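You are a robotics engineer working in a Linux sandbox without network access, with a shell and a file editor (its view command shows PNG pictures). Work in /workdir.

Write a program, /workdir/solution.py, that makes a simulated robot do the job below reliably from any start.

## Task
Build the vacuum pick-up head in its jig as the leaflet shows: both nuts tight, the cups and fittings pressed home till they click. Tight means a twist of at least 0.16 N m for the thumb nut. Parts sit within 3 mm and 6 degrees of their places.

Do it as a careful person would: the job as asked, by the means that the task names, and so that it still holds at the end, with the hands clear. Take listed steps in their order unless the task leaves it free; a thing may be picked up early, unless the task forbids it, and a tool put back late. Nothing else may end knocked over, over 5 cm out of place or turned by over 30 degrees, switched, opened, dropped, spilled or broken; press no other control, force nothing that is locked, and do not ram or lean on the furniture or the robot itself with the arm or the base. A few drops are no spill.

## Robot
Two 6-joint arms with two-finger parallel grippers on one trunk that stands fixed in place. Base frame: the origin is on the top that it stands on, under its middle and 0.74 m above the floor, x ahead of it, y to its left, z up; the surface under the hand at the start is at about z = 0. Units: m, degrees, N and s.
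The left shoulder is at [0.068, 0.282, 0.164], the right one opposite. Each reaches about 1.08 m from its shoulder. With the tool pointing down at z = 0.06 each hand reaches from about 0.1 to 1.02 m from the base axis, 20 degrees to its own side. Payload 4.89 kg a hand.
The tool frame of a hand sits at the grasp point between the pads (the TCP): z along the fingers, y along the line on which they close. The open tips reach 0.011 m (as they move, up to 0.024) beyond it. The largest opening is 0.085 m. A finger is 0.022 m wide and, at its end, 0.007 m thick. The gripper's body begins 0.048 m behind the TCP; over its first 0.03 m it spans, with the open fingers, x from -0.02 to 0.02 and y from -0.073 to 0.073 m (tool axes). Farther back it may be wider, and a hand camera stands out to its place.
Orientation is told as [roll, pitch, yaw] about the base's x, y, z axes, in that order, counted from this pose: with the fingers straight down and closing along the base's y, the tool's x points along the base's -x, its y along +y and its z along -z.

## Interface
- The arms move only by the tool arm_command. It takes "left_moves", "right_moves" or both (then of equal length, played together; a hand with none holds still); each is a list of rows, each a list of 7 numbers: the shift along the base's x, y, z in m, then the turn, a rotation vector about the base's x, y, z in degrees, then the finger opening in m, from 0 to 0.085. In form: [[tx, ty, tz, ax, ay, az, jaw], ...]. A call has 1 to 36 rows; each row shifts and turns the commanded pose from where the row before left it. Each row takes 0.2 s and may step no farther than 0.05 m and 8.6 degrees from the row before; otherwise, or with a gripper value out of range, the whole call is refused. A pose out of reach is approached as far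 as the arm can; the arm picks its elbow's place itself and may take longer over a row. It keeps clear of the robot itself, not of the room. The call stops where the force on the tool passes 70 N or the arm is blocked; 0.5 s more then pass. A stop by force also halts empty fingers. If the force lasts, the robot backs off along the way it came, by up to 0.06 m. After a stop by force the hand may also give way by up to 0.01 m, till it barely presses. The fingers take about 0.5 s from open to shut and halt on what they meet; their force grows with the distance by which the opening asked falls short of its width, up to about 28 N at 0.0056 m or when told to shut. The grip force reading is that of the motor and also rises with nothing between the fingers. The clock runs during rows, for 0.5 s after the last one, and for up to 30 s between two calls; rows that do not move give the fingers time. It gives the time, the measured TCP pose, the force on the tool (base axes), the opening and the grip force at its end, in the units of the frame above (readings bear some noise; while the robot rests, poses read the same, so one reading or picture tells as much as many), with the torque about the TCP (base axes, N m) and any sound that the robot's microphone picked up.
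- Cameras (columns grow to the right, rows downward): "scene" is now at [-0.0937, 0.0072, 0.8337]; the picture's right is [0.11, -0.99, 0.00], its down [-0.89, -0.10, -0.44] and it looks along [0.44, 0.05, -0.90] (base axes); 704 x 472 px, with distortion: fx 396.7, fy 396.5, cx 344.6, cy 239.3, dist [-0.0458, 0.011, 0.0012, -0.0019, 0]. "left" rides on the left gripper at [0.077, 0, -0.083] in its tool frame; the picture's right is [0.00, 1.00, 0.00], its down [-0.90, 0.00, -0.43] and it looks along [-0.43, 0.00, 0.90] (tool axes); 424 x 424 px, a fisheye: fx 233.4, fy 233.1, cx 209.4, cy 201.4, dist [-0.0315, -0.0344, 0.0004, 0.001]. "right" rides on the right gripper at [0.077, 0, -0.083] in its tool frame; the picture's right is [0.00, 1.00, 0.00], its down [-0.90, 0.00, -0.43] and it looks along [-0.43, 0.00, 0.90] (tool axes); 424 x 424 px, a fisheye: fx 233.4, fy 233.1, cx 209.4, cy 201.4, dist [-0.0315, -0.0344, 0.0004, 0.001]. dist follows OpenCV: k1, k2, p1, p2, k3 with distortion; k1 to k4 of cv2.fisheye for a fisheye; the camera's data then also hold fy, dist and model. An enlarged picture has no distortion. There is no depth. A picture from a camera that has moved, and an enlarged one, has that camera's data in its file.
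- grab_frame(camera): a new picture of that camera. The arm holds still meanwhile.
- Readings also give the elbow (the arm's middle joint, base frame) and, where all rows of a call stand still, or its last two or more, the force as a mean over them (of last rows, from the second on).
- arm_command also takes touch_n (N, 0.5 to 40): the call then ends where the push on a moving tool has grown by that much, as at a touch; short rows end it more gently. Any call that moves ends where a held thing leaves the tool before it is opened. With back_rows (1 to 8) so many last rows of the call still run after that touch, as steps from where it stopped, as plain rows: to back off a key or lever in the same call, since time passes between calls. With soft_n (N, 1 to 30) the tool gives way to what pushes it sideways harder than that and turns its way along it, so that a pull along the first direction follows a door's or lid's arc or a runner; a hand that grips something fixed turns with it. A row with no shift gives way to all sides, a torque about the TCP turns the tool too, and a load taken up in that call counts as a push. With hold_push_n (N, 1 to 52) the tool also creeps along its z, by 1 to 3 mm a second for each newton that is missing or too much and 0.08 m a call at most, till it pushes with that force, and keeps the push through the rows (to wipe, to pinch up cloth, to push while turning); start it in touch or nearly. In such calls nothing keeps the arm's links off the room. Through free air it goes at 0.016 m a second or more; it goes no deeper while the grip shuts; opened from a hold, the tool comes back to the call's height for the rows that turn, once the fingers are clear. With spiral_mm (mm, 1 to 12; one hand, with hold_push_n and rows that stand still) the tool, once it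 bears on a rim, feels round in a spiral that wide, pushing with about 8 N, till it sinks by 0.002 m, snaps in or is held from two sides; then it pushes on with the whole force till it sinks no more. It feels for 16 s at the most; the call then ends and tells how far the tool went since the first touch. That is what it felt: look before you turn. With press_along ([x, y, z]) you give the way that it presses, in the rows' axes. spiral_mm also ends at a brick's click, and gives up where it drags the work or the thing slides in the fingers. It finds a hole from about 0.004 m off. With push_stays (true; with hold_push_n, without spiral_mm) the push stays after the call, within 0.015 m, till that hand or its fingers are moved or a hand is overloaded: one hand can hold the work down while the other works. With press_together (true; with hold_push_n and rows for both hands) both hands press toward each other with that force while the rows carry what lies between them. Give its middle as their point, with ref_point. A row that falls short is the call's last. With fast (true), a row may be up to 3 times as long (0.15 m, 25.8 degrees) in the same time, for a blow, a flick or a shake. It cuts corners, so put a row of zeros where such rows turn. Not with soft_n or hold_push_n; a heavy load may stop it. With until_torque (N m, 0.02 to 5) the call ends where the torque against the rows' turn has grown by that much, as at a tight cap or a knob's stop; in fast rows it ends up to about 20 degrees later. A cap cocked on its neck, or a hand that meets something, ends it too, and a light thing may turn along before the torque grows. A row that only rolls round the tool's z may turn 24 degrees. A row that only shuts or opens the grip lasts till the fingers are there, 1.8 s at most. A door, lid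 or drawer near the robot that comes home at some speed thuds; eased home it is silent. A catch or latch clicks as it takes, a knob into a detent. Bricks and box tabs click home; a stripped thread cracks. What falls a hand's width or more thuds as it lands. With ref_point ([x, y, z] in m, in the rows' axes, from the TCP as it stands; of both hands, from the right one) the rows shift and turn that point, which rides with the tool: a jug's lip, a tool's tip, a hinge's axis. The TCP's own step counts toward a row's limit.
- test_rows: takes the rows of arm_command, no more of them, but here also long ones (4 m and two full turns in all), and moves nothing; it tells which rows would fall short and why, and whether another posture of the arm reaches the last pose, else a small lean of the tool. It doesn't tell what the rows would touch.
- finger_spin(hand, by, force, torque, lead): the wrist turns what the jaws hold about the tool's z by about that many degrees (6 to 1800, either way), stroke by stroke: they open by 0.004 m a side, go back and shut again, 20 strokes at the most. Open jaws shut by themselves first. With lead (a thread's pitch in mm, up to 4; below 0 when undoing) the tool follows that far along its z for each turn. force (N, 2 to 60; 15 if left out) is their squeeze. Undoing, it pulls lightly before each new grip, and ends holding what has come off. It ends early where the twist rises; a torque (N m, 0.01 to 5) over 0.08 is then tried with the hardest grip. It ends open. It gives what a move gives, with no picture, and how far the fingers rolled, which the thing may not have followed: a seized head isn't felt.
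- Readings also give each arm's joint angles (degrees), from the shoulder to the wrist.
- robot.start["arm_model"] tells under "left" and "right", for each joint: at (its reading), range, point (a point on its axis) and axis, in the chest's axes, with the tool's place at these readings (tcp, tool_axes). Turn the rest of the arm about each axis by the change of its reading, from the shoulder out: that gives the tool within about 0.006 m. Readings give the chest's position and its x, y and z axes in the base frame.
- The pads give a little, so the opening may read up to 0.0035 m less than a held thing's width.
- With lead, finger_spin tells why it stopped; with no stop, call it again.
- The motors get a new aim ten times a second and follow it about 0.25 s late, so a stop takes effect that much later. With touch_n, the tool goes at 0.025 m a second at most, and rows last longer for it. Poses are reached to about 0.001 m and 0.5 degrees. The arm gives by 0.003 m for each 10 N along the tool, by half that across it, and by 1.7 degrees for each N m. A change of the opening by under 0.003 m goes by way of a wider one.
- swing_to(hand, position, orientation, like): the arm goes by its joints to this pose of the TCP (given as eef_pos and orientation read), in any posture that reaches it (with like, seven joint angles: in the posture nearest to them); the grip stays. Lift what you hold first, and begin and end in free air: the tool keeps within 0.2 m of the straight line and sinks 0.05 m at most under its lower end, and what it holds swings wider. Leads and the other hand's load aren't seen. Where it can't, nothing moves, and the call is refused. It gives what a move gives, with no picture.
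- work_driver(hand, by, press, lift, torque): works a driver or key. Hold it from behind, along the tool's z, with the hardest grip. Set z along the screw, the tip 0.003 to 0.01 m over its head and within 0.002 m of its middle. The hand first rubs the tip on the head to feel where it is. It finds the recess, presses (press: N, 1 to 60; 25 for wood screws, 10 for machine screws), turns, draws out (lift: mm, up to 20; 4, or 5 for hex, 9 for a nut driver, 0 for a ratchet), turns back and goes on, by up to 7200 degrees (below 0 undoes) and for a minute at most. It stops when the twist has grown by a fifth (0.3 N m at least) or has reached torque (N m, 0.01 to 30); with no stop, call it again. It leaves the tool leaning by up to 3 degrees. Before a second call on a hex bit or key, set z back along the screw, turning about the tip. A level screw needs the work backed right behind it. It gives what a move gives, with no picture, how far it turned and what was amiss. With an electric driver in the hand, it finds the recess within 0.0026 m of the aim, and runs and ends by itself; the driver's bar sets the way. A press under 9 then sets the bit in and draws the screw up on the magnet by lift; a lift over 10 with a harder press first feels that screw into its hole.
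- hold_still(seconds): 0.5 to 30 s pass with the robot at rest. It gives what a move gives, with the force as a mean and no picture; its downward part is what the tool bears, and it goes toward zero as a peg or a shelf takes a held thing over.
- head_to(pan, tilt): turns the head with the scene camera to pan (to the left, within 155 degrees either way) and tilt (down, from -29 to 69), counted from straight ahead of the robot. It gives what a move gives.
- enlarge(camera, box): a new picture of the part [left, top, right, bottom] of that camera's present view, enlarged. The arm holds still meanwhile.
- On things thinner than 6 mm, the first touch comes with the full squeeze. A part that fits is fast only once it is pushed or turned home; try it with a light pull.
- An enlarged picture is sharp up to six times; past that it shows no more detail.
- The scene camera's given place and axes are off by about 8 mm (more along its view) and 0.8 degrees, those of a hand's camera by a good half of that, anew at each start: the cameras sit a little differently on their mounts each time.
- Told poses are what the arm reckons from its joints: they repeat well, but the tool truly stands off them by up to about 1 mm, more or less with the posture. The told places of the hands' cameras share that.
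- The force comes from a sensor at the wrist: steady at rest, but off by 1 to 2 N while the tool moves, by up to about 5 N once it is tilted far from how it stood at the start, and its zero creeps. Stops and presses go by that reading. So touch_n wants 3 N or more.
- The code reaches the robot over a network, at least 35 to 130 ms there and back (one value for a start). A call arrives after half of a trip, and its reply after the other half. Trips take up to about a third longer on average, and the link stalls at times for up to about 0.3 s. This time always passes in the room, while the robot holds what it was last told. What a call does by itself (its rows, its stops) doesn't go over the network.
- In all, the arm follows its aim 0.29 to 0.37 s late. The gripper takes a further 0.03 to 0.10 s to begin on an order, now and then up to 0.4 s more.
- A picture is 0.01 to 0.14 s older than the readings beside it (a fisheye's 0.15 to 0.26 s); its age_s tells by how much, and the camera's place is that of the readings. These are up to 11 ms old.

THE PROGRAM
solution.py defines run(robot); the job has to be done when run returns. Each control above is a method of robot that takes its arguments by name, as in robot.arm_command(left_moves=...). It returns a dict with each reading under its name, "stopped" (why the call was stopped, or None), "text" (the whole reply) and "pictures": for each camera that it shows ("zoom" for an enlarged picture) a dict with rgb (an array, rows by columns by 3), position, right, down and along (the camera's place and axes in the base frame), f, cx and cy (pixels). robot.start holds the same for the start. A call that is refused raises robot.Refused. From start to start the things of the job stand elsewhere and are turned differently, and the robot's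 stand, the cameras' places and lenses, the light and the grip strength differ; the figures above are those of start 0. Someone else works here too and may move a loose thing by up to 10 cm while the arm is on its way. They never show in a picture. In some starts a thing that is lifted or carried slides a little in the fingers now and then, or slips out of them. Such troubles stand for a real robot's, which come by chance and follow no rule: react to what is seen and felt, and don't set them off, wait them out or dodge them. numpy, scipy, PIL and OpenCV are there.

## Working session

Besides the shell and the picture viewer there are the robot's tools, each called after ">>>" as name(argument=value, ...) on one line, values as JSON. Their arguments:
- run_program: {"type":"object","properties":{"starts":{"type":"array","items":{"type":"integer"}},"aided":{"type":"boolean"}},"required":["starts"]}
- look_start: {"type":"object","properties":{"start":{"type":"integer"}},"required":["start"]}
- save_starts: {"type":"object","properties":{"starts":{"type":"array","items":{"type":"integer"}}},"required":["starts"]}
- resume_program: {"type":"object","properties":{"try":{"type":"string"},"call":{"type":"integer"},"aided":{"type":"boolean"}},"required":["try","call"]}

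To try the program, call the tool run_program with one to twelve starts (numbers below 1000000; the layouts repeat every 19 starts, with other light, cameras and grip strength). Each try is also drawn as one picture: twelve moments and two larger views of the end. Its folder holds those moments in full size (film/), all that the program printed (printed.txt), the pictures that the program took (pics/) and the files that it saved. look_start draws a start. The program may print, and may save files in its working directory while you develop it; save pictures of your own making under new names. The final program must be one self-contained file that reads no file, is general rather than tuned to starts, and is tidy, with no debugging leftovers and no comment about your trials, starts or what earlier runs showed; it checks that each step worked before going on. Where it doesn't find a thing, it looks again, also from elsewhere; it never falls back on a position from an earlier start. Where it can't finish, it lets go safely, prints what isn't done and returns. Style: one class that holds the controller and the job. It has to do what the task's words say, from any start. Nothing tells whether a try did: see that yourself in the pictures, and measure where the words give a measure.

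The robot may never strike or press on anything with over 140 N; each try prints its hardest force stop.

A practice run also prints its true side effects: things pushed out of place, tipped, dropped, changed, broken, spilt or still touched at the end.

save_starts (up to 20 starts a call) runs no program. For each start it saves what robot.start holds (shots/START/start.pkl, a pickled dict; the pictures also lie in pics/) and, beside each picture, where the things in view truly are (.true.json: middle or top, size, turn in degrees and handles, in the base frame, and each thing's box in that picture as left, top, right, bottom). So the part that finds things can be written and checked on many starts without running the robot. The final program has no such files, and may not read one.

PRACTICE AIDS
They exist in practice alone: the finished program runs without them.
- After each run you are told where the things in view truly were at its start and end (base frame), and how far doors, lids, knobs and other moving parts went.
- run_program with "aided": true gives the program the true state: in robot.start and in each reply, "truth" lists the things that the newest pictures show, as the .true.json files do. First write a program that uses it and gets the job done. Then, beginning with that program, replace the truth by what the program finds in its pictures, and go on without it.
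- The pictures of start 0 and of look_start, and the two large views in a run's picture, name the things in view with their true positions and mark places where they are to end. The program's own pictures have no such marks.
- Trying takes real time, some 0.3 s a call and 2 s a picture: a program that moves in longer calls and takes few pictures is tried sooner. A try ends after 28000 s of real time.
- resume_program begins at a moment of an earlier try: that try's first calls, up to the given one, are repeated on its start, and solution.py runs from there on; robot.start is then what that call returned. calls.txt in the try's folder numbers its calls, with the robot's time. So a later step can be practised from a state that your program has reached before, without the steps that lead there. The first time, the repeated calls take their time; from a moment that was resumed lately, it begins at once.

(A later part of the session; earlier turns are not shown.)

```bash
cd /workdir && ls && cat main.py
```

```text
dev
main.py
mk.sh
pics
runs
shots
solution.py
start0
"""Builds the vacuum pick-up head in its jig, in the order of the leaflet."""
from types import SimpleNamespace as Record

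import cv2
import numpy as np
from scipy.optimize import least_squares
from scipy.spatial.transform import Rotation

# ---------------------------------------------------------------- the robot
SIDE = {"left": 1, "right": -1}
OTHER = {"left": "right", "right": "left"}
WRIST_OFFSET = 0.134            # how far the tool hangs beside the arm's plane
POINTING_DOWN = np.diag([-1.0, 1.0, -1.0])
CAMERA_PLACE = np.array([0.077, 0.0, -0.083])
CAMERA_AXES = Rotation.from_euler("ZX", [90, -25.48], degrees=True).as_matrix()
FINGER_HALF_WIDTH = 0.011
PAD_LENGTH = 0.0375
WIDE_OPEN = 0.085

# ---------------------------------------------------------------- the parts
# The manifold's frame: the middle of its top between the studs, x along it, y toward the ports.
MANIFOLD_HEIGHT = 0.026
BORES = (-0.06, -0.02, 0.02, 0.06)
STUDS = (-0.1, 0.1)
PORTS = ((-0.054, "fitting"), (-0.018, "fitting"), (0.018, "sensor"), (0.054, "silencer"))
PORT_ROW = 0.029
RING_RADII = (0.011, 0.006)
COVER_SIZE = (0.224, 0.030, 0.006)
COVER_REST = 0.014
JIG_SIZE = (0.268, 0.092, 0.008)
JIG_SCREW = (0.1242, 0.0375)
JIG_NEST = -0.0103              # the line of the bores, from the middle of the jig
BOARD_TOP = 0.013
WOOD = np.array([1.0, 0.8, 0.55])

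# Round parts, upright: profile is (height, radius) from the foot up, painted the heights that
# have the paint, foot the foot's height where the part is laid out, bite the fingertips' height.
ROUND = {
    "buffer": Record(paint="red", foot=0.010, width=0.014, bite=0.007, painted=(0, 0.016),
                     profile=[(0, 0.006), (0.001, 0.007), (0.015, 0.007), (0.016, 0.006)]),
    "stem": Record(paint="brass", foot=0.010, width=0.008, bite=0.012, painted=(0, 0.035),
                   profile=[(0, 0.006), (0.001, 0.007), (0.004, 0.007), (0.004, 0.004), (0.027, 0.004),
                            (0.028, 0.0032), (0.028, 0.0025), (0.034, 0.0025), (0.035, 0.0017)]),
    "nut": Record(paint="brass", foot=0.0, width=0.022, bite=0.003, painted=(0, 0.015),
                  profile=[(0, 0.0107), (0.014, 0.0107), (0.015, 0.009)]),
    "fitting": Record(paint="blue", foot=0.006, width=0.014, bite=0.017, painted=(0.020, 0.029),
                      profile=[(0, 0.004), (0.007, 0.004), (0.007, 0.0075), (0.0199, 0.0075), (0.020, 0.007),
                               (0.028, 0.007), (0.029, 0.0062)]),
    "sensor": Record(paint="orange", foot=0.006, width=0.018, bite=0.017, painted=(0.007, 0.029),
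                     profile=[(0, 0.004), (0.0069, 0.004), (0.007, 0.009), (0.029, 0.009), (0.0291, 0.008),
                              (0.033, 0.008), (0.033, 0.006), (0.041, 0.006)]),
    "silencer": Record(paint="white", foot=0.006, width=0.016, bite=0.019, painted=(0.012, 0.042),
                       profile=[(0, 0.004), (0.007, 0.004), (0.007, 0.008), (0.012, 0.008), (0.039, 0.008),
                                (0.042, 0.006)]),
    "cup": Record(paint="green", foot=0.010, width=0.021, bite=0.008, painted=(0, 0.023),
                  profile=[(0, 0.007), (0.008, 0.007), (0.012, 0.0097), (0.017, 0.0102), (0.023, 0.0105)]),
}


class Setback(Exception):
    """A step did not go as it should."""


# ---------------------------------------------------------------- geometry
def rigid(axes=np.eye(3), place=(0, 0, 0)):
    pose = np.eye(4)
    pose[:3, :3], pose[:3, 3] = axes, place
    return pose


def level(place, yaw=0.0):
    return rigid(Rotation.from_euler("z", yaw, degrees=True).as_matrix(), place)


def tool_axes(yaw, pitch=0.0, roll=0.0):
    return Rotation.from_euler("ZYX", [yaw, pitch, roll], degrees=True).as_matrix() @ POINTING_DOWN


def tool_angles(pose):
    return Rotation.from_matrix(pose[:3, :3] @ POINTING_DOWN).as_euler("ZYX", degrees=True)


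def carried(pose, points):
    return np.asarray(points) @ pose[:3, :3].T + pose[:3, 3]


def nudged(pose, change):
    """The pose shifted and turned (radians) in its own axes."""
    return pose @ rigid(Rotation.from_rotvec(change[3:]).as_matrix(), change[:3])


def raised(pose, height):
    return rigid(place=(0, 0, height)) @ pose


def wrapped(angle, period=360):
    return (angle + period / 2) % period - period / 2


def bearing(vector):
    return np.degrees(np.arctan2(vector[1], vector[0]))


def heading(angle):
    return np.array([np.cos(np.radians(angle)), np.sin(np.radians(angle)), 0.0])


def lean(pose):
    return np.degrees(np.arccos(np.clip(pose[2, 2], -1, 1)))


def tip_reach(opening):
    """How far the fingertips stand out beyond the tool's point at this opening."""
    return np.sqrt(0.05715 ** 2 - (opening / 2 - 0.005) ** 2) - 0.0330


def corners(low, high):
    return np.array([[x, y, z] for x in (low[0], high[0]) for y in (low[1], high[1]) for z in (low[2], high[2])])


def circle(centre, radius, count=48, inward=False):
    """An outline: points, tangents and outward directions."""
    angles = np.arange(count) * 2 * np.pi / count
    out = np.stack([np.cos(angles), np.sin(angles), 0 * angles], 1)
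    return np.stack([np.add(centre, radius * out), np.cross([0, 0, 1], out), -out if inward else out])


def line(start, end, out, count):
    points = np.linspace(start, end, count)
    along = (points[-1] - points[0]) / np.linalg.norm(points[-1] - points[0])
    return np.stack([points, np.tile(along, (count, 1)), np.tile(out, (count, 1))])


def rectangle(length, width, z=0.0):
    x, y, gap = length / 2, width / 2, 0.003
    sides = [line((gap - x, s * y, z), (x - gap, s * y, z), (0, s, 0), 70) for s in (-1, 1)]
    return sides + [line((s * x, gap - y, z), (s * x, y - gap, z), (s, 0, 0), 16) for s in (-1, 1)]


def project(view, points):
    local = (np.asarray(points) - view.pose[:3, 3]) @ view.pose[:3, :3]
    return local[..., :2] / np.maximum(local[..., 2:], 1e-3) * view.f + view.centre


def on_plane(view, pixels, z):
    flat = (np.asarray(pixels, float) - view.centre) / view.f
    rays = np.concatenate([flat, np.ones(flat.shape[:-1] + (1,))], -1) @ view.pose[:3, :3].T
    return view.pose[:3, 3] + rays * (z - view.pose[2, 3]) / rays[..., 2:]


def hidden(view, points, boxes):
    """Which points lie behind or in one of the boxes (pose, low corner, high corner)."""
    covered = np.zeros(len(points), bool)
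    for pose, low, high in boxes:
        inverse = np.linalg.inv(pose)
        eye = carried(inverse, view.pose[:3, 3])
        rays = carried(inverse, points) - eye + 1e-12
        first, second = (np.asarray(low) - eye) / rays, (np.asarray(high) - eye) / rays
        enter, leave = np.minimum(first, second).max(1), np.maximum(first, second).min(1)
        covered |= (enter < leave) & (enter < 1) & (leave > 0)
    return covered


def paints(rgb):
    """Masks of the colours that the parts have, from a white-balanced picture."""
    red, green, blue = np.moveaxis(rgb + 4, -1, 0)
    warm, cool, bright = np.log(red / green), np.log(blue / green), rgb.max(-1)
    lit = bright > 24
    return {"red": lit & (warm > 0.75) & (cool > -0.55),
            "orange": lit & (warm > 0.56) & (cool < -0.55) & (warm > 0.45 - 0.12 * cool),
            "brass": lit & (cool < -0.72) & (warm < 0.5 - 0.12 * cool),
            "green": (bright > 14) & (warm < -0.2) & (cool < 0.0),
            "blue": lit & (cool > 0.17) & (warm < 0.02),
            "white": (np.abs(warm - 0.06) < 0.16) & (cool > -0.27) & (cool < 0.1) & (bright > 70)}


class HeadBuilder:
    """Drives the arms and cameras and does the job."""

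    def __init__(self, robot):
        self.robot = robot
        self.now = robot.start
        chest = np.array(self.now["chest position"])
        self.foot = {h: (chest + self.now["arm_model"][h]["point"][0]) * [1, 1, 0] for h in SIDE}
        self.lens = dict(robot.start["pictures"])
        self.jaw = {h: WIDE_OPEN for h in SIDE}
        self.mount = {h: rigid(CAMERA_AXES, CAMERA_PLACE) for h in SIDE}
        self.scene_mount = np.eye(4)
        self.calibrated = set()
        self.gain = {}
        self.hand = None            # the working hand; the other one is parked
        self.seen = {}              # rough poses of the things, by kind
        self.jig = None
        self.manifold = None
        self.built = []             # (kind, pose in the manifold's frame) of what is in place

    # ------------------------------------------------------------ the arms
    def pose(self, hand=None):
        hand = hand or self.hand
        roll, pitch, yaw = self.now[hand + "_orientation"]
        return rigid(tool_axes(yaw, pitch, roll), self.now[hand + "_eef_pos"])

    def opening(self):
        return self.now[self.hand + "_grip_width"]

    def force(self):
        return np.array(self.now[self.hand + "_ft_force"])

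    def arm_bearing(self, hand, place):
        """The bearing of the arm's plane when its tool is at this place."""
        span = (place - self.foot[hand])[:2]
        aside = np.degrees(np.arcsin(min(1.0, WRIST_OFFSET / np.linalg.norm(span))))
        return wrapped(bearing(span) + SIDE[hand] * aside)

    def path(self, hand, start, goal, step=0.04):
        """Poses along a straight line; the wrist turns the way that keeps it off its stops."""
        ends = np.array([tool_angles(start), tool_angles(goal)])
        for angles, pose in zip(ends, (start, goal)):
            arm = self.arm_bearing(hand, pose[:3, 3])
            angles[0] = arm + wrapped(angles[0] - arm)
        shift = goal[:3, 3] - start[:3, 3]
        count = int(max(np.linalg.norm(shift) / step, np.abs(ends[1] - ends[0]).sum() / 8)) + 1
        return [rigid(tool_axes(*(ends[0] + share * (ends[1] - ends[0]))), start[:3, 3] + share * shift)
                for share in np.arange(1, count + 1) / count]

    def rows(self, hand, poses):
        rows, before = [], self.pose(hand)
        for pose in poses:
            turn = Rotation.from_matrix(pose[:3, :3] @ before[:3, :3].T).as_rotvec(degrees=True)
            rows.append([float(v) for v in (*(pose[:3, 3] - before[:3, 3]), *turn, self.jaw[hand])])
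            before = pose
        return rows

    def play(self, hand, poses, **options):
        rows = self.rows(hand, poses)
        for first in range(0, len(rows), 36):
            self.now = self.robot.arm_command(**{hand + "_moves": rows[first:first + 36]}, **options)
            if self.now["stopped"]:
                break
        return self.now

    def route(self, goals, step=0.04):
        poses = [self.pose()]
        for goal in goals:
            poses += self.path(self.hand, poses[-1], goal, step) + [goal]
        return poses[1:]

    def move(self, *goals, step=0.04):
        """Goes through free air by these poses and comes to rest at the last."""
        self.play(self.hand, self.route(goals, step) + [goals[-1]])
        if np.linalg.norm(self.pose()[:3, 3] - goals[-1][:3, 3]) > 0.005:
            raise Setback(f"the {self.hand} hand did not get there: {self.now['stopped']}")

    def over(self, goal, tips):
        """The way to a pose that keeps the fingertips at least this high between up and down."""
        here, floor = self.pose(), tips + 0.028
        up, across = raised(here, max(0, floor - here[2, 3])), raised(goal, max(0, floor - goal[2, 3]))
        return [up] * bool(here[2, 3] < floor - 0.003) + [across] + [goal] * bool(goal[2, 3] < floor)

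    def reachable(self, goals):
        poses = [self.pose()]
        for goal in goals:
            way = self.path(self.hand, poses[-1], goal)
            poses += way[::-6][::-1]
        reply = self.robot.test_rows(**{self.hand + "_moves": self.rows(self.hand, poses[1:])})
        return "fall short" not in reply["text"]

    def feel_to(self, goal, force, **options):
        """Goes toward a pose till the tool meets this force; tells how far short it stopped."""
        self.play(self.hand, self.path(self.hand, self.pose(), goal, 0.003), touch_n=force, **options)
        return np.linalg.norm(self.pose()[:3, 3] - goal[:3, 3])

    def set_jaw(self, opening):
        self.jaw[self.hand] = float(np.clip(opening, 0, WIDE_OPEN))
        self.play(self.hand, [self.pose()])

    def swing(self, hand, direction, radius, height):
        """Turns the whole arm about its foot, the tool pointing down and facing outward."""
        here = self.pose(hand)
        arm = self.arm_bearing(hand, here[:3, 3])
        span = np.sqrt(max(np.sum((here[:2, 3] - self.foot[hand][:2]) ** 2) - WRIST_OFFSET ** 2, 0))
        yaw, pitch, roll = tool_angles(here)
        start = np.array([arm, span, here[2, 3], wrapped(yaw - arm), pitch, roll])
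        change = np.array([direction, radius, height, 0, 0, 0]) - start
        shift = np.radians(abs(change[0])) * (max(span, radius) + 0.03) + np.hypot(*change[1:3])
        count = int(max(shift / 0.048, (abs(change[0] + change[3]) + np.abs(change[4:]).sum()) / 8)) + 1
        poses = []
        for share in np.arange(1, count + 1) / count:
            arm, span, z, twist, pitch, roll = start + share * change
            place = self.foot[hand] + span * heading(arm) + WRIST_OFFSET * heading(arm - 90 * SIDE[hand])
            poses.append(rigid(tool_axes(arm + twist, pitch, roll), place + [0, 0, z]))
        self.play(hand, poses)

    def park(self, hand):
        """Swings the arm to the back, where its shoulder and its shadow are off the work."""
        here = self.pose(hand)
        self.play(hand, self.path(hand, here, raised(here, max(0, min(0.12, 0.38 - here[2, 3])))))
        self.swing(hand, 0, 0.42, 0.40)
        self.swing(hand, 166 * SIDE[hand], 0.50, 0.45)
        if hand == self.hand:
            self.hand = None

    def use(self, hand):
        if hand == self.hand:
            return
        if self.hand:
            self.park(self.hand)
        self.swing(hand, 0, 0.42, 0.40)
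        self.swing(hand, -40 * SIDE[hand], 0.44, 0.22)
        self.hand = hand
        if hand not in self.calibrated:
            self.calibrate()

    # ------------------------------------------------------------ the cameras
    def look(self, points, camera=None):
        """An enlarged, white-balanced view that holds these points."""
        camera = camera or self.hand
        lens = self.lens[camera]
        if camera == "scene":
            eye = rigid(np.array([lens["right"], lens["down"], lens["along"]]).T, lens["position"])
        else:
            eye = self.pose() @ self.mount[camera]
        flat = project(Record(pose=eye, f=1.0, centre=0.0), points)
        low, high = flat.min(0), flat.max(0)
        window = np.array([low, [high[0], low[1]], high, [low[0], high[1]]])
        if lens["model"] == "fisheye":
            radius = np.linalg.norm(window, axis=1, keepdims=True)
            angle = np.arctan(radius)
            window = window / radius * angle * (1 + lens["dist"][0] * angle ** 2 + lens["dist"][1] * angle ** 4)
        pixels = window * lens["f"] + [lens["cx"], lens["cy"]]
< truncated lines 340-367 >
...tool, tool @ level((0, 0, 0), 180)):
            boxes += [(side, (-half, inner, -0.03), (half, inner + 0.010, tip)),
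                      (side, (-half, inner, -0.03), (half, inner + 0.018, tip - 0.018)),
                      (side, (-0.02, inner + 0.003, -0.03), (0.02, inner + 0.035, tip - PAD_LENGTH + 0.003))]
        return boxes

    # ------------------------------------------------------------ matching shapes to pictures
    def find_edges(self, view, pose, outline, reach):
        """Where the outline's points lie in the picture, searched square to it within reach."""
        (points, tangents, outward), colours = outline
        world = carried(pose, points)
        pixels = project(view, world)
        along = project(view, carried(pose, points + 1e-4 * tangents)) - pixels
        normals = along[:, ::-1] * [1, -1] / np.maximum(np.linalg.norm(along, axis=1, keepdims=True), 1e-9)
        normals *= np.sign(np.sum(normals * (project(view, carried(pose, points + 1e-4 * outward)) - pixels), 1))[:, None]
        keep = ((pixels > 5) & (pixels < view.size - 6)).all(1) & ~hidden(view, world, view.boxes)
        if keep.sum() < 8:
            return None
        points, pixels, normals, colours = points[keep], pixels[keep], normals[keep], colours[keep]
        scale = view.f / ((world[keep] - view.pose[:3, 3]) @ view.pose[:3, 2])
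        half = int(2 * max(reach * np.median(scale), 2.5)) + 5
        steps = np.arange(-half, half + 1) / 2
        probes = (pixels[:, None] + steps[:, None] * normals[:, None]).astype(np.float32)
        shades = cv2.remap(view.rgb, probes, None, cv2.INTER_LINEAR, borderMode=cv2.BORDER_REPLICATE)
        slope = np.linalg.norm(shades[:, 6:-4] - shades[:, 4:-6], axis=-1)
        fits = np.ones(slope.shape)
        for colour in set(colours) - {""}:
            painted = cv2.remap(view.paints[colour].astype(np.uint8), probes[colours == colour], None, cv2.INTER_NEAREST)
            fits[colours == colour] = painted[:, :-10] * (1 - 0.75 * painted[:, 10:])
        best = np.clip((slope * fits).argmax(1), 1, slope.shape[1] - 2)
        index = np.arange(len(best))
        before, peak, after = (slope[index, best + k] for k in (-1, 0, 1))
        between = np.clip(0.5 * (before - after) / np.minimum(before - 2 * peak + after, -1e-6), -1, 1)
        found = (peak > 2.5) & (fits[index, best] > 0)
        edges = pixels + (steps[best + 5] + between / 2)[:, None] * normals
        return Record(view=view, sought=len(found), points=points[found], edges=edges[found],
                      normals=normals[found], scale=scale[found])

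    def fit(self, views, outline_of, pose, slack, reaches=(0.003, 0.0015, 0.0007), mount_slack=None):
        """Fits a thing's pose to the edges in the views; slack (m, degrees; own axes) tells how far it
        may be off. With mount_slack the camera's mount is fitted too. Returns the pose and the share
        of its outline that the pictures confirm."""
        slack = np.array([*slack, *(mount_slack or np.zeros(6))]) * np.tile([1, 1, 1, *np.radians([1, 1, 1])], 2)
        free, amounts = slack > 0, np.zeros(np.count_nonzero(slack))
        eyes = {id(view): view.pose for view in views}

        def posed(amounts):
            change = np.zeros(12)
            change[free] = amounts * slack[free]
            for view in views:
                view.pose = nudged(eyes[id(view)], change[6:])
            return nudged(pose, change[:6])

        def misses(amounts):
            trial = posed(amounts)
            return np.concatenate([np.sum((project(m.view, carried(trial, m.points)) - m.edges) * m.normals, 1) / m.scale
                                   for m in matches])

        def cost(amounts):
            miss, soft = misses(amounts), reach / 4
            weight = np.sqrt(25 * len(views) / len(miss)) / 1e-4
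            return np.r_[weight * soft * np.sign(miss) * np.sqrt(np.log1p((miss / soft) ** 2)), amounts]

        for reach in reaches:
            trial = posed(amounts)
            matches = [m for m in (self.find_edges(v, trial, outline_of(v, trial), reach) for v in views) if m]
            if sum(len(m.points) for m in matches) < 12:
                return trial, 0.0
            amounts = least_squares(cost, amounts, max_nfev=25).x
        tolerance = np.maximum(0.0004, 1.2 / np.concatenate([m.scale for m in matches]))
        share = np.sum(np.abs(misses(amounts)) < tolerance) / sum(m.sought for m in matches)
        return posed(amounts), share

    @staticmethod
    def joined(pieces):
        """One outline from (piece, colour of its inner side) pairs."""
        return (np.concatenate([piece for piece, _ in pieces], 1),
                np.concatenate([[colour] * piece.shape[1] for piece, colour in pieces]))

    def ring_outline(self, *_):
        return self.joined([(circle((x, PORT_ROW, 0), radius, inward=radius < 0.01), ROUND[kind].paint)
                            for x, kind in PORTS for radius in RING_RADII])

    def cover_outline(self, view, pose):
        """The cover's frame is in the middle of its underside; a side that shows ends at the lower edge."""
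        eye = carried(np.linalg.inv(pose), view.pose[:3, 3])
        pieces = []
        for top, bottom in zip(rectangle(*COVER_SIZE), rectangle(*COVER_SIZE[:2])):
            pieces.append((bottom if (eye - top[0, 0]) @ top[2, 0] > 0 else top, "blue"))
        return self.joined(pieces)

    def jig_outline(self, *_):
        screws = [circle((x * JIG_SCREW[0], y * JIG_SCREW[1], 0), 0.004, 24) for x in (-1, 1) for y in (-1, 1)]
        return self.joined([(piece, "") for piece in rectangle(*JIG_SIZE[:2], -0.0004) + screws])

    @staticmethod
    def silhouette(view, pose, kind):
        """The mask of a round part's paint as the view would show it."""
        part = ROUND[kind]
        mask = np.zeros(view.size[::-1], np.uint8)
        rims = [project(view, carried(pose, circle((0, 0, z), r, 32)[0])) for z, r in part.profile]
        eye = carried(np.linalg.inv(pose), view.pose[:3, 3])
        heights = np.array(part.profile)[:, 0]
        middles = (heights[1:] + heights[:-1]) / 2
        for k in np.argsort(-np.abs(middles - eye[2])):
            hull = cv2.convexHull(np.round(np.clip(np.r_[rims[k], rims[k + 1]], -5e3, 5e3) * 8).astype(np.int32))
            cv2.fillConvexPoly(mask, hull, int(part.painted[0] <= middles[k] <= part.painted[1]), shift=3)
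        return mask

    def round_outline(self, kind, floor=-1.0):
        """The outline of a round part's paint, as far as it stands above the floor."""
        part = ROUND[kind]
        profile = [(z, r) for z, r in part.profile if part.painted[0] <= z <= part.painted[1]]

        def outline(view, pose):
            eye = carried(np.linalg.inv(pose), view.pose[:3, 3])
            pieces = [circle((0, 0, z), r, int(r * 9000)) for z, r in profile]
            for (z0, r0), (z1, r1) in zip(profile, profile[1:]):
                if z1 - z0 < 0.002:
                    continue
                cosine = (r0 + (r1 - r0) / (z1 - z0) * (eye[2] - z0)) / np.hypot(*eye[:2])
                for side in (-1, 1) if abs(cosine) < 0.95 else ():
                    out = heading(bearing(eye) + side * np.degrees(np.arccos(cosine)))
                    pieces.append(line(r0 * out + (0, 0, z0), r1 * out + (0, 0, z1), out, int((z1 - z0) * 1400)))
            shape = np.concatenate(pieces, 1)
            mask = self.silhouette(view, pose, kind)
            depth = cv2.distanceTransform(mask, cv2.DIST_L2, 3) + cv2.distanceTransform(1 - mask, cv2.DIST_L2, 3)
            world = carried(pose, shape[0])
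            pixels = project(view, world)
            outside = project(view, carried(pose, shape[0] + 0.0004 * shape[2])) - pixels
            outside = pixels + 2.5 * outside / np.maximum(np.linalg.norm(outside, axis=1, keepdims=True), 1e-9)
            at, beyond = (tuple(np.clip(np.round(p), 0, view.size - 1).astype(int).T[::-1]) for p in (pixels, outside))
            keep = (depth[at] < 1.5) & (mask[beyond] == 0) & (world[:, 2] > floor)
            return self.joined([(shape[:, keep], part.paint)])

        return outline

    def matched(self, view, pose, kind, within):
        """The pose of a round part, slid at its height to where its paint shows."""
        mask = self.silhouette(view, pose, kind)
        left, top, width, height = cv2.boundingRect(mask)
        if width == 0:
            return pose, 0.0
        middle = carried(pose, (0, 0, np.mean(ROUND[kind].painted)))
        margin = int(within * view.f / np.linalg.norm(middle - view.pose[:3, 3]))
        rim = max(3, min(width, height) // 6)
        shape = np.pad(mask[top:top + height, left:left + width], rim)
        halo = cv2.dilate(shape, np.ones((2 * rim + 1,) * 2, np.uint8)) - shape
        pattern = (shape / shape.sum() - 0.7 * halo / halo.sum()).astype(np.float32)
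        paint = np.pad(view.paints[ROUND[kind].paint].astype(np.float32), margin + rim)
        scores = cv2.matchTemplate(paint[top:top + height + 2 * (margin + rim), left:left + width + 2 * (margin + rim)],
                                   pattern, cv2.TM_CCORR)
        _, score, _, best = cv2.minMaxLoc(scores)
        there = on_plane(view, project(view, middle) + best - margin, middle[2])
        return rigid(place=there - middle) @ pose, score

    @staticmethod
    def patches(view, colour, z, smallest):
        """The patches of a colour on the table's work area, as if they lay flat at this height."""
        found = []
        mask = cv2.morphologyEx(view.paints[colour].astype(np.uint8), cv2.MORPH_CLOSE, np.ones((3, 3), np.uint8))
        for contour in cv2.findContours(mask, cv2.RETR_EXTERNAL, cv2.CHAIN_APPROX_NONE)[0]:
            rim = (on_plane(view, contour[:, 0], z)[:, :2] * 1000).astype(np.float32)
            (x, y), sides, angle = cv2.minAreaRect(rim)
            area = cv2.contourArea(rim) / 1e6
            if area > smallest and -60 < x < 560 and abs(y) < 560:
                found.append(Record(place=np.array([x / 1000, y / 1000, z]), area=area, long=max(sides) / 1000,
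                                    short=min(sides) / 1000, angle=angle + 90 * (sides[1] > sides[0])))
        return found

    # ------------------------------------------------------------ finding things
    def spot_manifold(self, view, z):
        """The manifold, from its orange ring and the two blue ones in line with it."""
        def rings(colour):
            return [p.place for p in self.patches(view, colour, z, 1.5e-4) if p.long < 0.03]

        blue = rings("blue")
        for orange in rings("orange"):
            for far in blue:
                if abs(np.linalg.norm(orange - far) - 0.072) < 0.008 and any(
                        np.linalg.norm(near - (orange + far) / 2) < 0.004 for near in blue):
                    return [level((orange + far) / 2, bearing(orange - far)) @ rigid(place=(0.018, -PORT_ROW, 0))]
        return []

    def spot_cover(self, view, z):
        return [level(p.place - (0, 0, COVER_SIZE[2]), wrapped(p.angle + 90, 180) - 90)
                for p in self.patches(view, "blue", z + COVER_SIZE[2], 0.004)
                if 0.19 < p.long < 0.26 and p.short < 0.05]

    def spot_jig(self, view):
        return [level(p.place, wrapped(p.angle + 90, 180) - 90) for p in self.patches(view, "white", JIG_SIZE[2], 0.012)
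                if 0.24 < p.long < 0.31 and 0.07 < p.short < 0.125 and p.place[0] < 0.45]

    def spot_round(self, view, kind):
        part = ROUND[kind]
        middle = np.mean(part.painted)
        found = []
        for patch in self.patches(view, part.paint, part.foot + middle, 4e-5):
            if patch.long > 0.06:
                continue
            pose, score = self.matched(view, rigid(place=patch.place - (0, 0, middle)), kind, 0.006)
            if score > 0.4:
                found.append((score, pose))
        return found

    def survey(self):
        """Looks the table over with the head camera while both arms are parked."""
        self.now = self.robot.head_to(pan=0, tilt=64)
        picture = self.robot.grab_frame(camera="scene")["pictures"]["scene"]
        self.lens["scene"] = picture
        views = [self.look(corners((0.04, y - 0.2, 0), (0.56, y + 0.2, 0)), "scene") for y in (0, 0.27, -0.27)]
        self.seen = {kind: [] for kind in (*ROUND, "manifold", "cover", "jig")}
        for view in views:
            self.seen["manifold"] += self.spot_manifold(view, MANIFOLD_HEIGHT)
            self.seen["cover"] += self.spot_cover(view, COVER_REST)
            self.seen["jig"] += self.spot_jig(view)
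            for kind in ROUND:
                self.seen[kind] += self.spot_round(view, kind)
        return views

    def calibrate(self):
        """Fits the hand camera's mount to pictures of the manifold's rings from all round."""
        hand = self.hand
        rings = corners((-0.072, PORT_ROW - 0.018, 0), (0.072, PORT_ROW + 0.018, 0))
        middle = carried(self.manifold, (0, PORT_ROW, 0))
        arm = self.arm_bearing(hand, middle)
        self.jaw[hand] = WIDE_OPEN
        self.move(rigid(tool_axes(arm), middle + (0, 0, 0.17)))
        view = self.look(corners(middle - (0.13, 0.13, 0), middle + (0.13, 0.13, 0)))
        found = self.spot_manifold(view, middle[2])
        if not found:
            raise Setback("the manifold is not where it was")
        self.manifold, _ = self.fit([view], self.ring_outline, found[0], (0.01, 0.01, 0, 0, 0, 3))
        middle = carried(self.manifold, (0, PORT_ROW, 0))
        views, spotted = [], []
        for turn, pitch, height, ahead in ((0, 0, 0.17, 0), (-60, -15, 0.11, -0.01), (-130, 0, 0.10, 0.03), (-60, 0, 0.09, 0),
                                           (0, 15, 0.10, 0.02), (65, 0, 0.08, -0.02), (130, 0, 0.11, 0.03)):
            self.move(rigid(tool_axes(arm + turn, pitch), middle + ahead * heading(arm + turn) + (0, 0, height)))
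            views.append(self.look(carried(self.manifold, rings)))
            views[-1].boxes += self.built_boxes()
        self.manifold, share = self.fit(views, self.ring_outline, self.manifold, (0.01, 0.01, 0.0005, 0, 0, 3),
                                        (0.009, 0.004, 0.002, 0.001), (0.005, 0.005, 0.005, 0.7, 0.7, 0.7))
        if share < 0.6:
            raise Setback("the camera could not be calibrated")
        self.mount[hand] = np.linalg.inv(views[0].tool) @ views[0].pose
        self.calibrated.add(hand)

    def built_boxes(self):
        boxes = []
        for kind, pose in self.built:
            if kind == "cover":
                half = np.array(COVER_SIZE) * (0.5, 0.52, 0)
                boxes.append((self.manifold @ pose, -half, half + (0, 0, COVER_SIZE[2])))
            elif kind != "buffer":
                half, height = ROUND[kind].width / 2, ROUND[kind].profile[-1][0]
                boxes.append((self.manifold @ pose, (-half, -half, 0), (half, half, height)))
        return boxes


def run(robot):
    HeadBuilder(robot).build()
```

```bash
cd /workdir && cat dev/tail.py && cat mk.sh && cat dev/x1.py && ls runs dev
```

```text
# ======== development harness ========
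import pickle, time, traceback
np.set_printoptions(suppress=True, linewidth=200, precision=4)
LOG = open('log.txt', 'w')
def log(*a):
    print(*a, file=LOG, flush=True)
def pv(T):
    return f"[{T[0,3]*1e3:.1f} {T[1,3]*1e3:.1f} {T[2,3]*1e3:.1f}] ypr{np.round(Rotation.from_matrix(T[:3,:3]).as_euler('ZYX',degrees=True),1)}"
class Spy:
    def __init__(s, r): s.r = r; s.start = r.start; s.Refused = r.Refused; s.n = 0
    def __getattr__(s, name):
        def call(**kw):
            out = getattr(s.r, name)(**kw); s.n += 1
            if name in ('arm_command', 'finger_spin', 'hold_still'):
                h = kw.get('hand') or ('left' if 'left_moves' in kw else 'right' if 'right_moves' in kw else getattr(s, 'h', 'right')); s.h = h
                rows = kw.get(h + '_moves', [[0] * 7])
                opts = {k: v for k, v in kw.items() if not k.endswith('_moves')}
                extra = [l for l in out['text'].split('\n') if not l.startswith(('t:', 'left_', 'right_', 'chest', 'head pan', 'left joints', 'right joints', 'truth'))]
                log(f"#{s.n} t{out['t']} {name[:4]} {h[0]} n{len(rows)} j{rows[-1][6]*1e3:.0f} {opts or ''} -> {np.round(np.array(out[h+'_eef_pos'])*1e3,1).tolist()} {out[h+'_orientation']} F{out[h+'_ft_force']} M{out[h+'_moment']} w{out[h+'_grip_width']*1e3:.1f} g{out[h+'_grip_force']}", out['stopped'] or '', *extra)
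            elif name == 'test_rows':
                log(f"#{s.n} test", out['text'][:150])
            return out
        return call
class Dev(HeadBuilder):
    nv = 0
    def view_of(self, camera, picture):
        v = super().view_of(camera, picture); v.n = self.robot.n
        pickle.dump({**{k: x for k, x in vars(v).items() if k not in ('rgb', 'paints')}, 'raw': np.asarray(picture['rgb']), 'gain': self.gain[camera]}, open(f'v{v.n:04d}.pkl', 'wb'))
        return v
    def fit(self, views, outline_of, pose, slack, *a, **k):
        out, share = super().fit(views, outline_of, pose, slack, *a, **k)
        d = np.linalg.inv(pose) @ out
        log(f"   fit v{[v.n for v in views]} {getattr(outline_of,'__name__','')} share {share:.2f} pose {pv(out)} delta {pv(d)}")
        for v in views:
            im = np.clip(v.rgb, 0, 255).astype(np.uint8)[:, :, ::-1].copy()
            m = self.find_edges(v, out, outline_of(v, out), 0.0007)
            if m:
                for p in project(v, carried(out, m.points)): cv2.circle(im, tuple(np.round(p * 8).astype(int)), 6, (0, 255, 0), -1, cv2.LINE_AA, 3)
            cv2.imwrite(f'f{v.n:04d}.png', im)
        return out, share
def run(robot):
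    b = Dev(Spy(robot))
    try:
        experiment(b) if 'experiment' in globals() else b.build()
    except Exception:
        log(traceback.format_exc()); print(traceback.format_exc()[-600:])
#!/bin/bash
cd /workdir; cat main.py dev/tail.py $@ > solution.py
def experiment(b):
    b.park('left'); b.park('right')
    b.survey()
    for k,v in b.seen.items():
        log(k,[ (round(x[0],2),np.round(x[1][:2,3]*1e3).tolist()) if isinstance(x,tuple) else pv(x) for x in v])
    b.manifold=b.seen['manifold'][0]; M0=b.manifold
    for h in ('left','right'):
        b.use(h); log('mount',pv(np.linalg.inv(rigid(CAMERA_AXES,CAMERA_PLACE))@b.mount[h]))
    off=(b.manifold-M0)[:3,3]*[1,1,0]
    jig=rigid(place=off)@b.seen['jig'][0]
    b.move(rigid(tool_axes(90),jig[:3,3]+[0,0.06,0.2]))
    v=b.look(carried(jig,corners((-0.15,-0.06,0),(0.15,0.06,0))))
    b.fit([v],b.jig_outline,jig,(0.01,0.01,0,0,0,3),(0.008,0.003,0.0015))
    # fingertip reach
    for w in (0.0,0.02,0.04,0.06,0.085):
        b.jaw['right']=w
        p=jig[:3,3]*[1,1,0]+[0,0,0.008+tip_reach(w)]
        b.move(rigid(tool_axes(0),p+[0,0,0.03]),rigid(tool_axes(0),p+[0,0,0.005]))
        b.feel_to(rigid(tool_axes(0),p-[0,0,0.005]),4); b.now=b.robot.hold_still(seconds=0.6)
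        b.move(rigid(tool_axes(0),p+[0,0,0.03]))
    b.move(rigid(tool_axes(60),[0.25,0.1,0.13]))
    b.jaw['right']=0.03
    if b.robot.start['head pan, tilt'][0]==6.2:
      for rad,ang in ((0.105,-62),(0.113,-4),(0.117,-70),(0.12,-20),(0.127,-82),(0.135,-15),(0.135,-78),(0.15,-10),(0.15,-50)):
        p=b.foot['left']+rad*heading(ang)+[0,0,0.017]
        res=[]
        for pitch in (0,-8,-15,-22):
            R=tool_axes(ang+180,pitch); g=rigid(R,p-R[:,2]*0.024)
            res.append(b.reachable([raised(g,0.06),g]))
        log('REACH',rad,ang,res)
      for p in ((0.069,0.132),(0.092,0.051),(0.109,0.045),(0.086,0.141),(0.06,0.09),(0.143,0.042)):
        res=[]
        for yaw in (0,60,120,180):
            g=rigid(tool_axes(yaw),(*p,0.041)); res.append(b.reachable([raised(g,0.06),g]))
        log('POST',p,res)
dev:
base.py
corrR.npy
e1.py
e2.py
e3.py
e4.py
g1.py
g2.py
g3.py
g4.py
g5.py
g6.py
g7.py
g8.py
lay.py
mont.py
tail.py
vis.py
x1.py

runs:
002_start0
003_start0
004_start0
005_start0
006_start0
007_start1
007_start10
007_start13
007_start15
007_start4
007_start9
```

```bash
cd /workdir && sed -n 300,375p main.py
```

```text
        if hand == self.hand:
            self.hand = None

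    def use(self, hand):
        if hand == self.hand:
            return
        if self.hand:
            self.park(self.hand)
        self.swing(hand, 0, 0.42, 0.40)
        self.swing(hand, -40 * SIDE[hand], 0.44, 0.22)
        self.hand = hand
        if hand not in self.calibrated:
            self.calibrate()

    # ------------------------------------------------------------ the cameras
    def look(self, points, camera=None):
        """An enlarged, white-balanced view that holds these points."""
        camera = camera or self.hand
        lens = self.lens[camera]
        if camera == "scene":
            eye = rigid(np.array([lens["right"], lens["down"], lens["along"]]).T, lens["position"])
        else:
            eye = self.pose() @ self.mount[camera]
        flat = project(Record(pose=eye, f=1.0, centre=0.0), points)
        low, high = flat.min(0), flat.max(0)
        window = np.array([low, [high[0], low[1]], high, [low[0], high[1]]])
        if lens["model"] == "fisheye":
            radius = np.linalg.norm(window, axis=1, keepdims=True)
            angle = np.arctan(radius)
            window = window / radius * angle * (1 + lens["dist"][0] * angle ** 2 + lens["dist"][1] * angle ** 4)
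        pixels = window * lens["f"] + [lens["cx"], lens["cy"]]
        size = np.array(lens["rgb"].shape[1::-1])
        low = np.clip(np.floor([pixels[[0, 3], 0].mean(), pixels[[0, 1], 1].mean()]), 0, size - 24)
        high = np.clip(np.ceil([pixels[[1, 2], 0].mean(), pixels[[2, 3], 1].mean()]), low + 24, size)
        picture = self.robot.enlarge(camera=camera, box=[float(v) for v in (*low, *high)])["pictures"]["zoom"]
        return self.view_of(camera, picture)

    def view_of(self, camera, picture):
        rgb = cv2.GaussianBlur(np.asarray(picture["rgb"], np.float32), (0, 0), 0.9)
        if camera not in self.gain:
            wood = np.median(rgb[(rgb[..., 0] > 1.2 * rgb[..., 2]) & (rgb[..., 1] > 50)], axis=0)
            self.gain[camera] = (WOOD / WOOD[1] * wood[1] / wood).astype(np.float32)
        rgb = rgb * self.gain[camera]
        axes = Rotation.from_matrix(np.array([picture["right"], picture["down"], picture["along"]]).T).as_matrix()
        view = Record(camera=camera, rgb=rgb, paints=paints(rgb), f=picture["f"], boxes=[],
                      centre=np.array([picture["cx"], picture["cy"]]), size=np.array(rgb.shape[1::-1]))
        if camera == "scene":
            view.pose = self.scene_mount @ rigid(axes, picture["position"])
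        else:
            view.tool = rigid(axes @ CAMERA_AXES.T, self.pose()[:3, 3])
            view.pose = view.tool @ self.mount[camera]
            view.boxes = self.gripper_boxes(view.tool, self.opening())
        return view

    @staticmethod
    def gripper_boxes(tool, opening):
        tip, inner, half = tip_reach(opening) + 0.001, opening / 2 - 0.0007, FINGER_HALF_WIDTH + 0.001
        boxes = [(tool, (-0.021, -0.075, -0.12), (0.021, 0.075, -0.03))]
        for side in (tool, tool @ level((0, 0, 0), 180)):
            boxes += [(side, (-half, inner, -0.03), (half, inner + 0.010, tip)),
                      (side, (-half, inner, -0.03), (half, inner + 0.018, tip - 0.018)),
                      (side, (-0.02, inner + 0.003, -0.03), (0.02, inner + 0.035, tip - PAD_LENGTH + 0.003))]
        return boxes

    # ------------------------------------------------------------ matching shapes to pictures
    def find_edges(self, view, pose, outline, reach):
        """Where the outline's points lie in the picture, searched square to it within reach."""
        (points, tangents, outward), colours = outline
        world = carried(pose, points)
        pixels = project(view, world)
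        along = project(view, carried(pose, points + 1e-4 * tangents)) - pixels
        normals = along[:, ::-1] * [1, -1] / np.maximum(np.linalg.norm(along, axis=1, keepdims=True), 1e-9)
        normals *= np.sign(np.sum(normals * (project(view, carried(pose, points + 1e-4 * outward)) - pixels), 1))[:, None]
        keep = ((pixels > 5) & (pixels < view.size - 6)).all(1) & ~hidden(view, world, view.boxes)
        if keep.sum() < 8:
            return None
```

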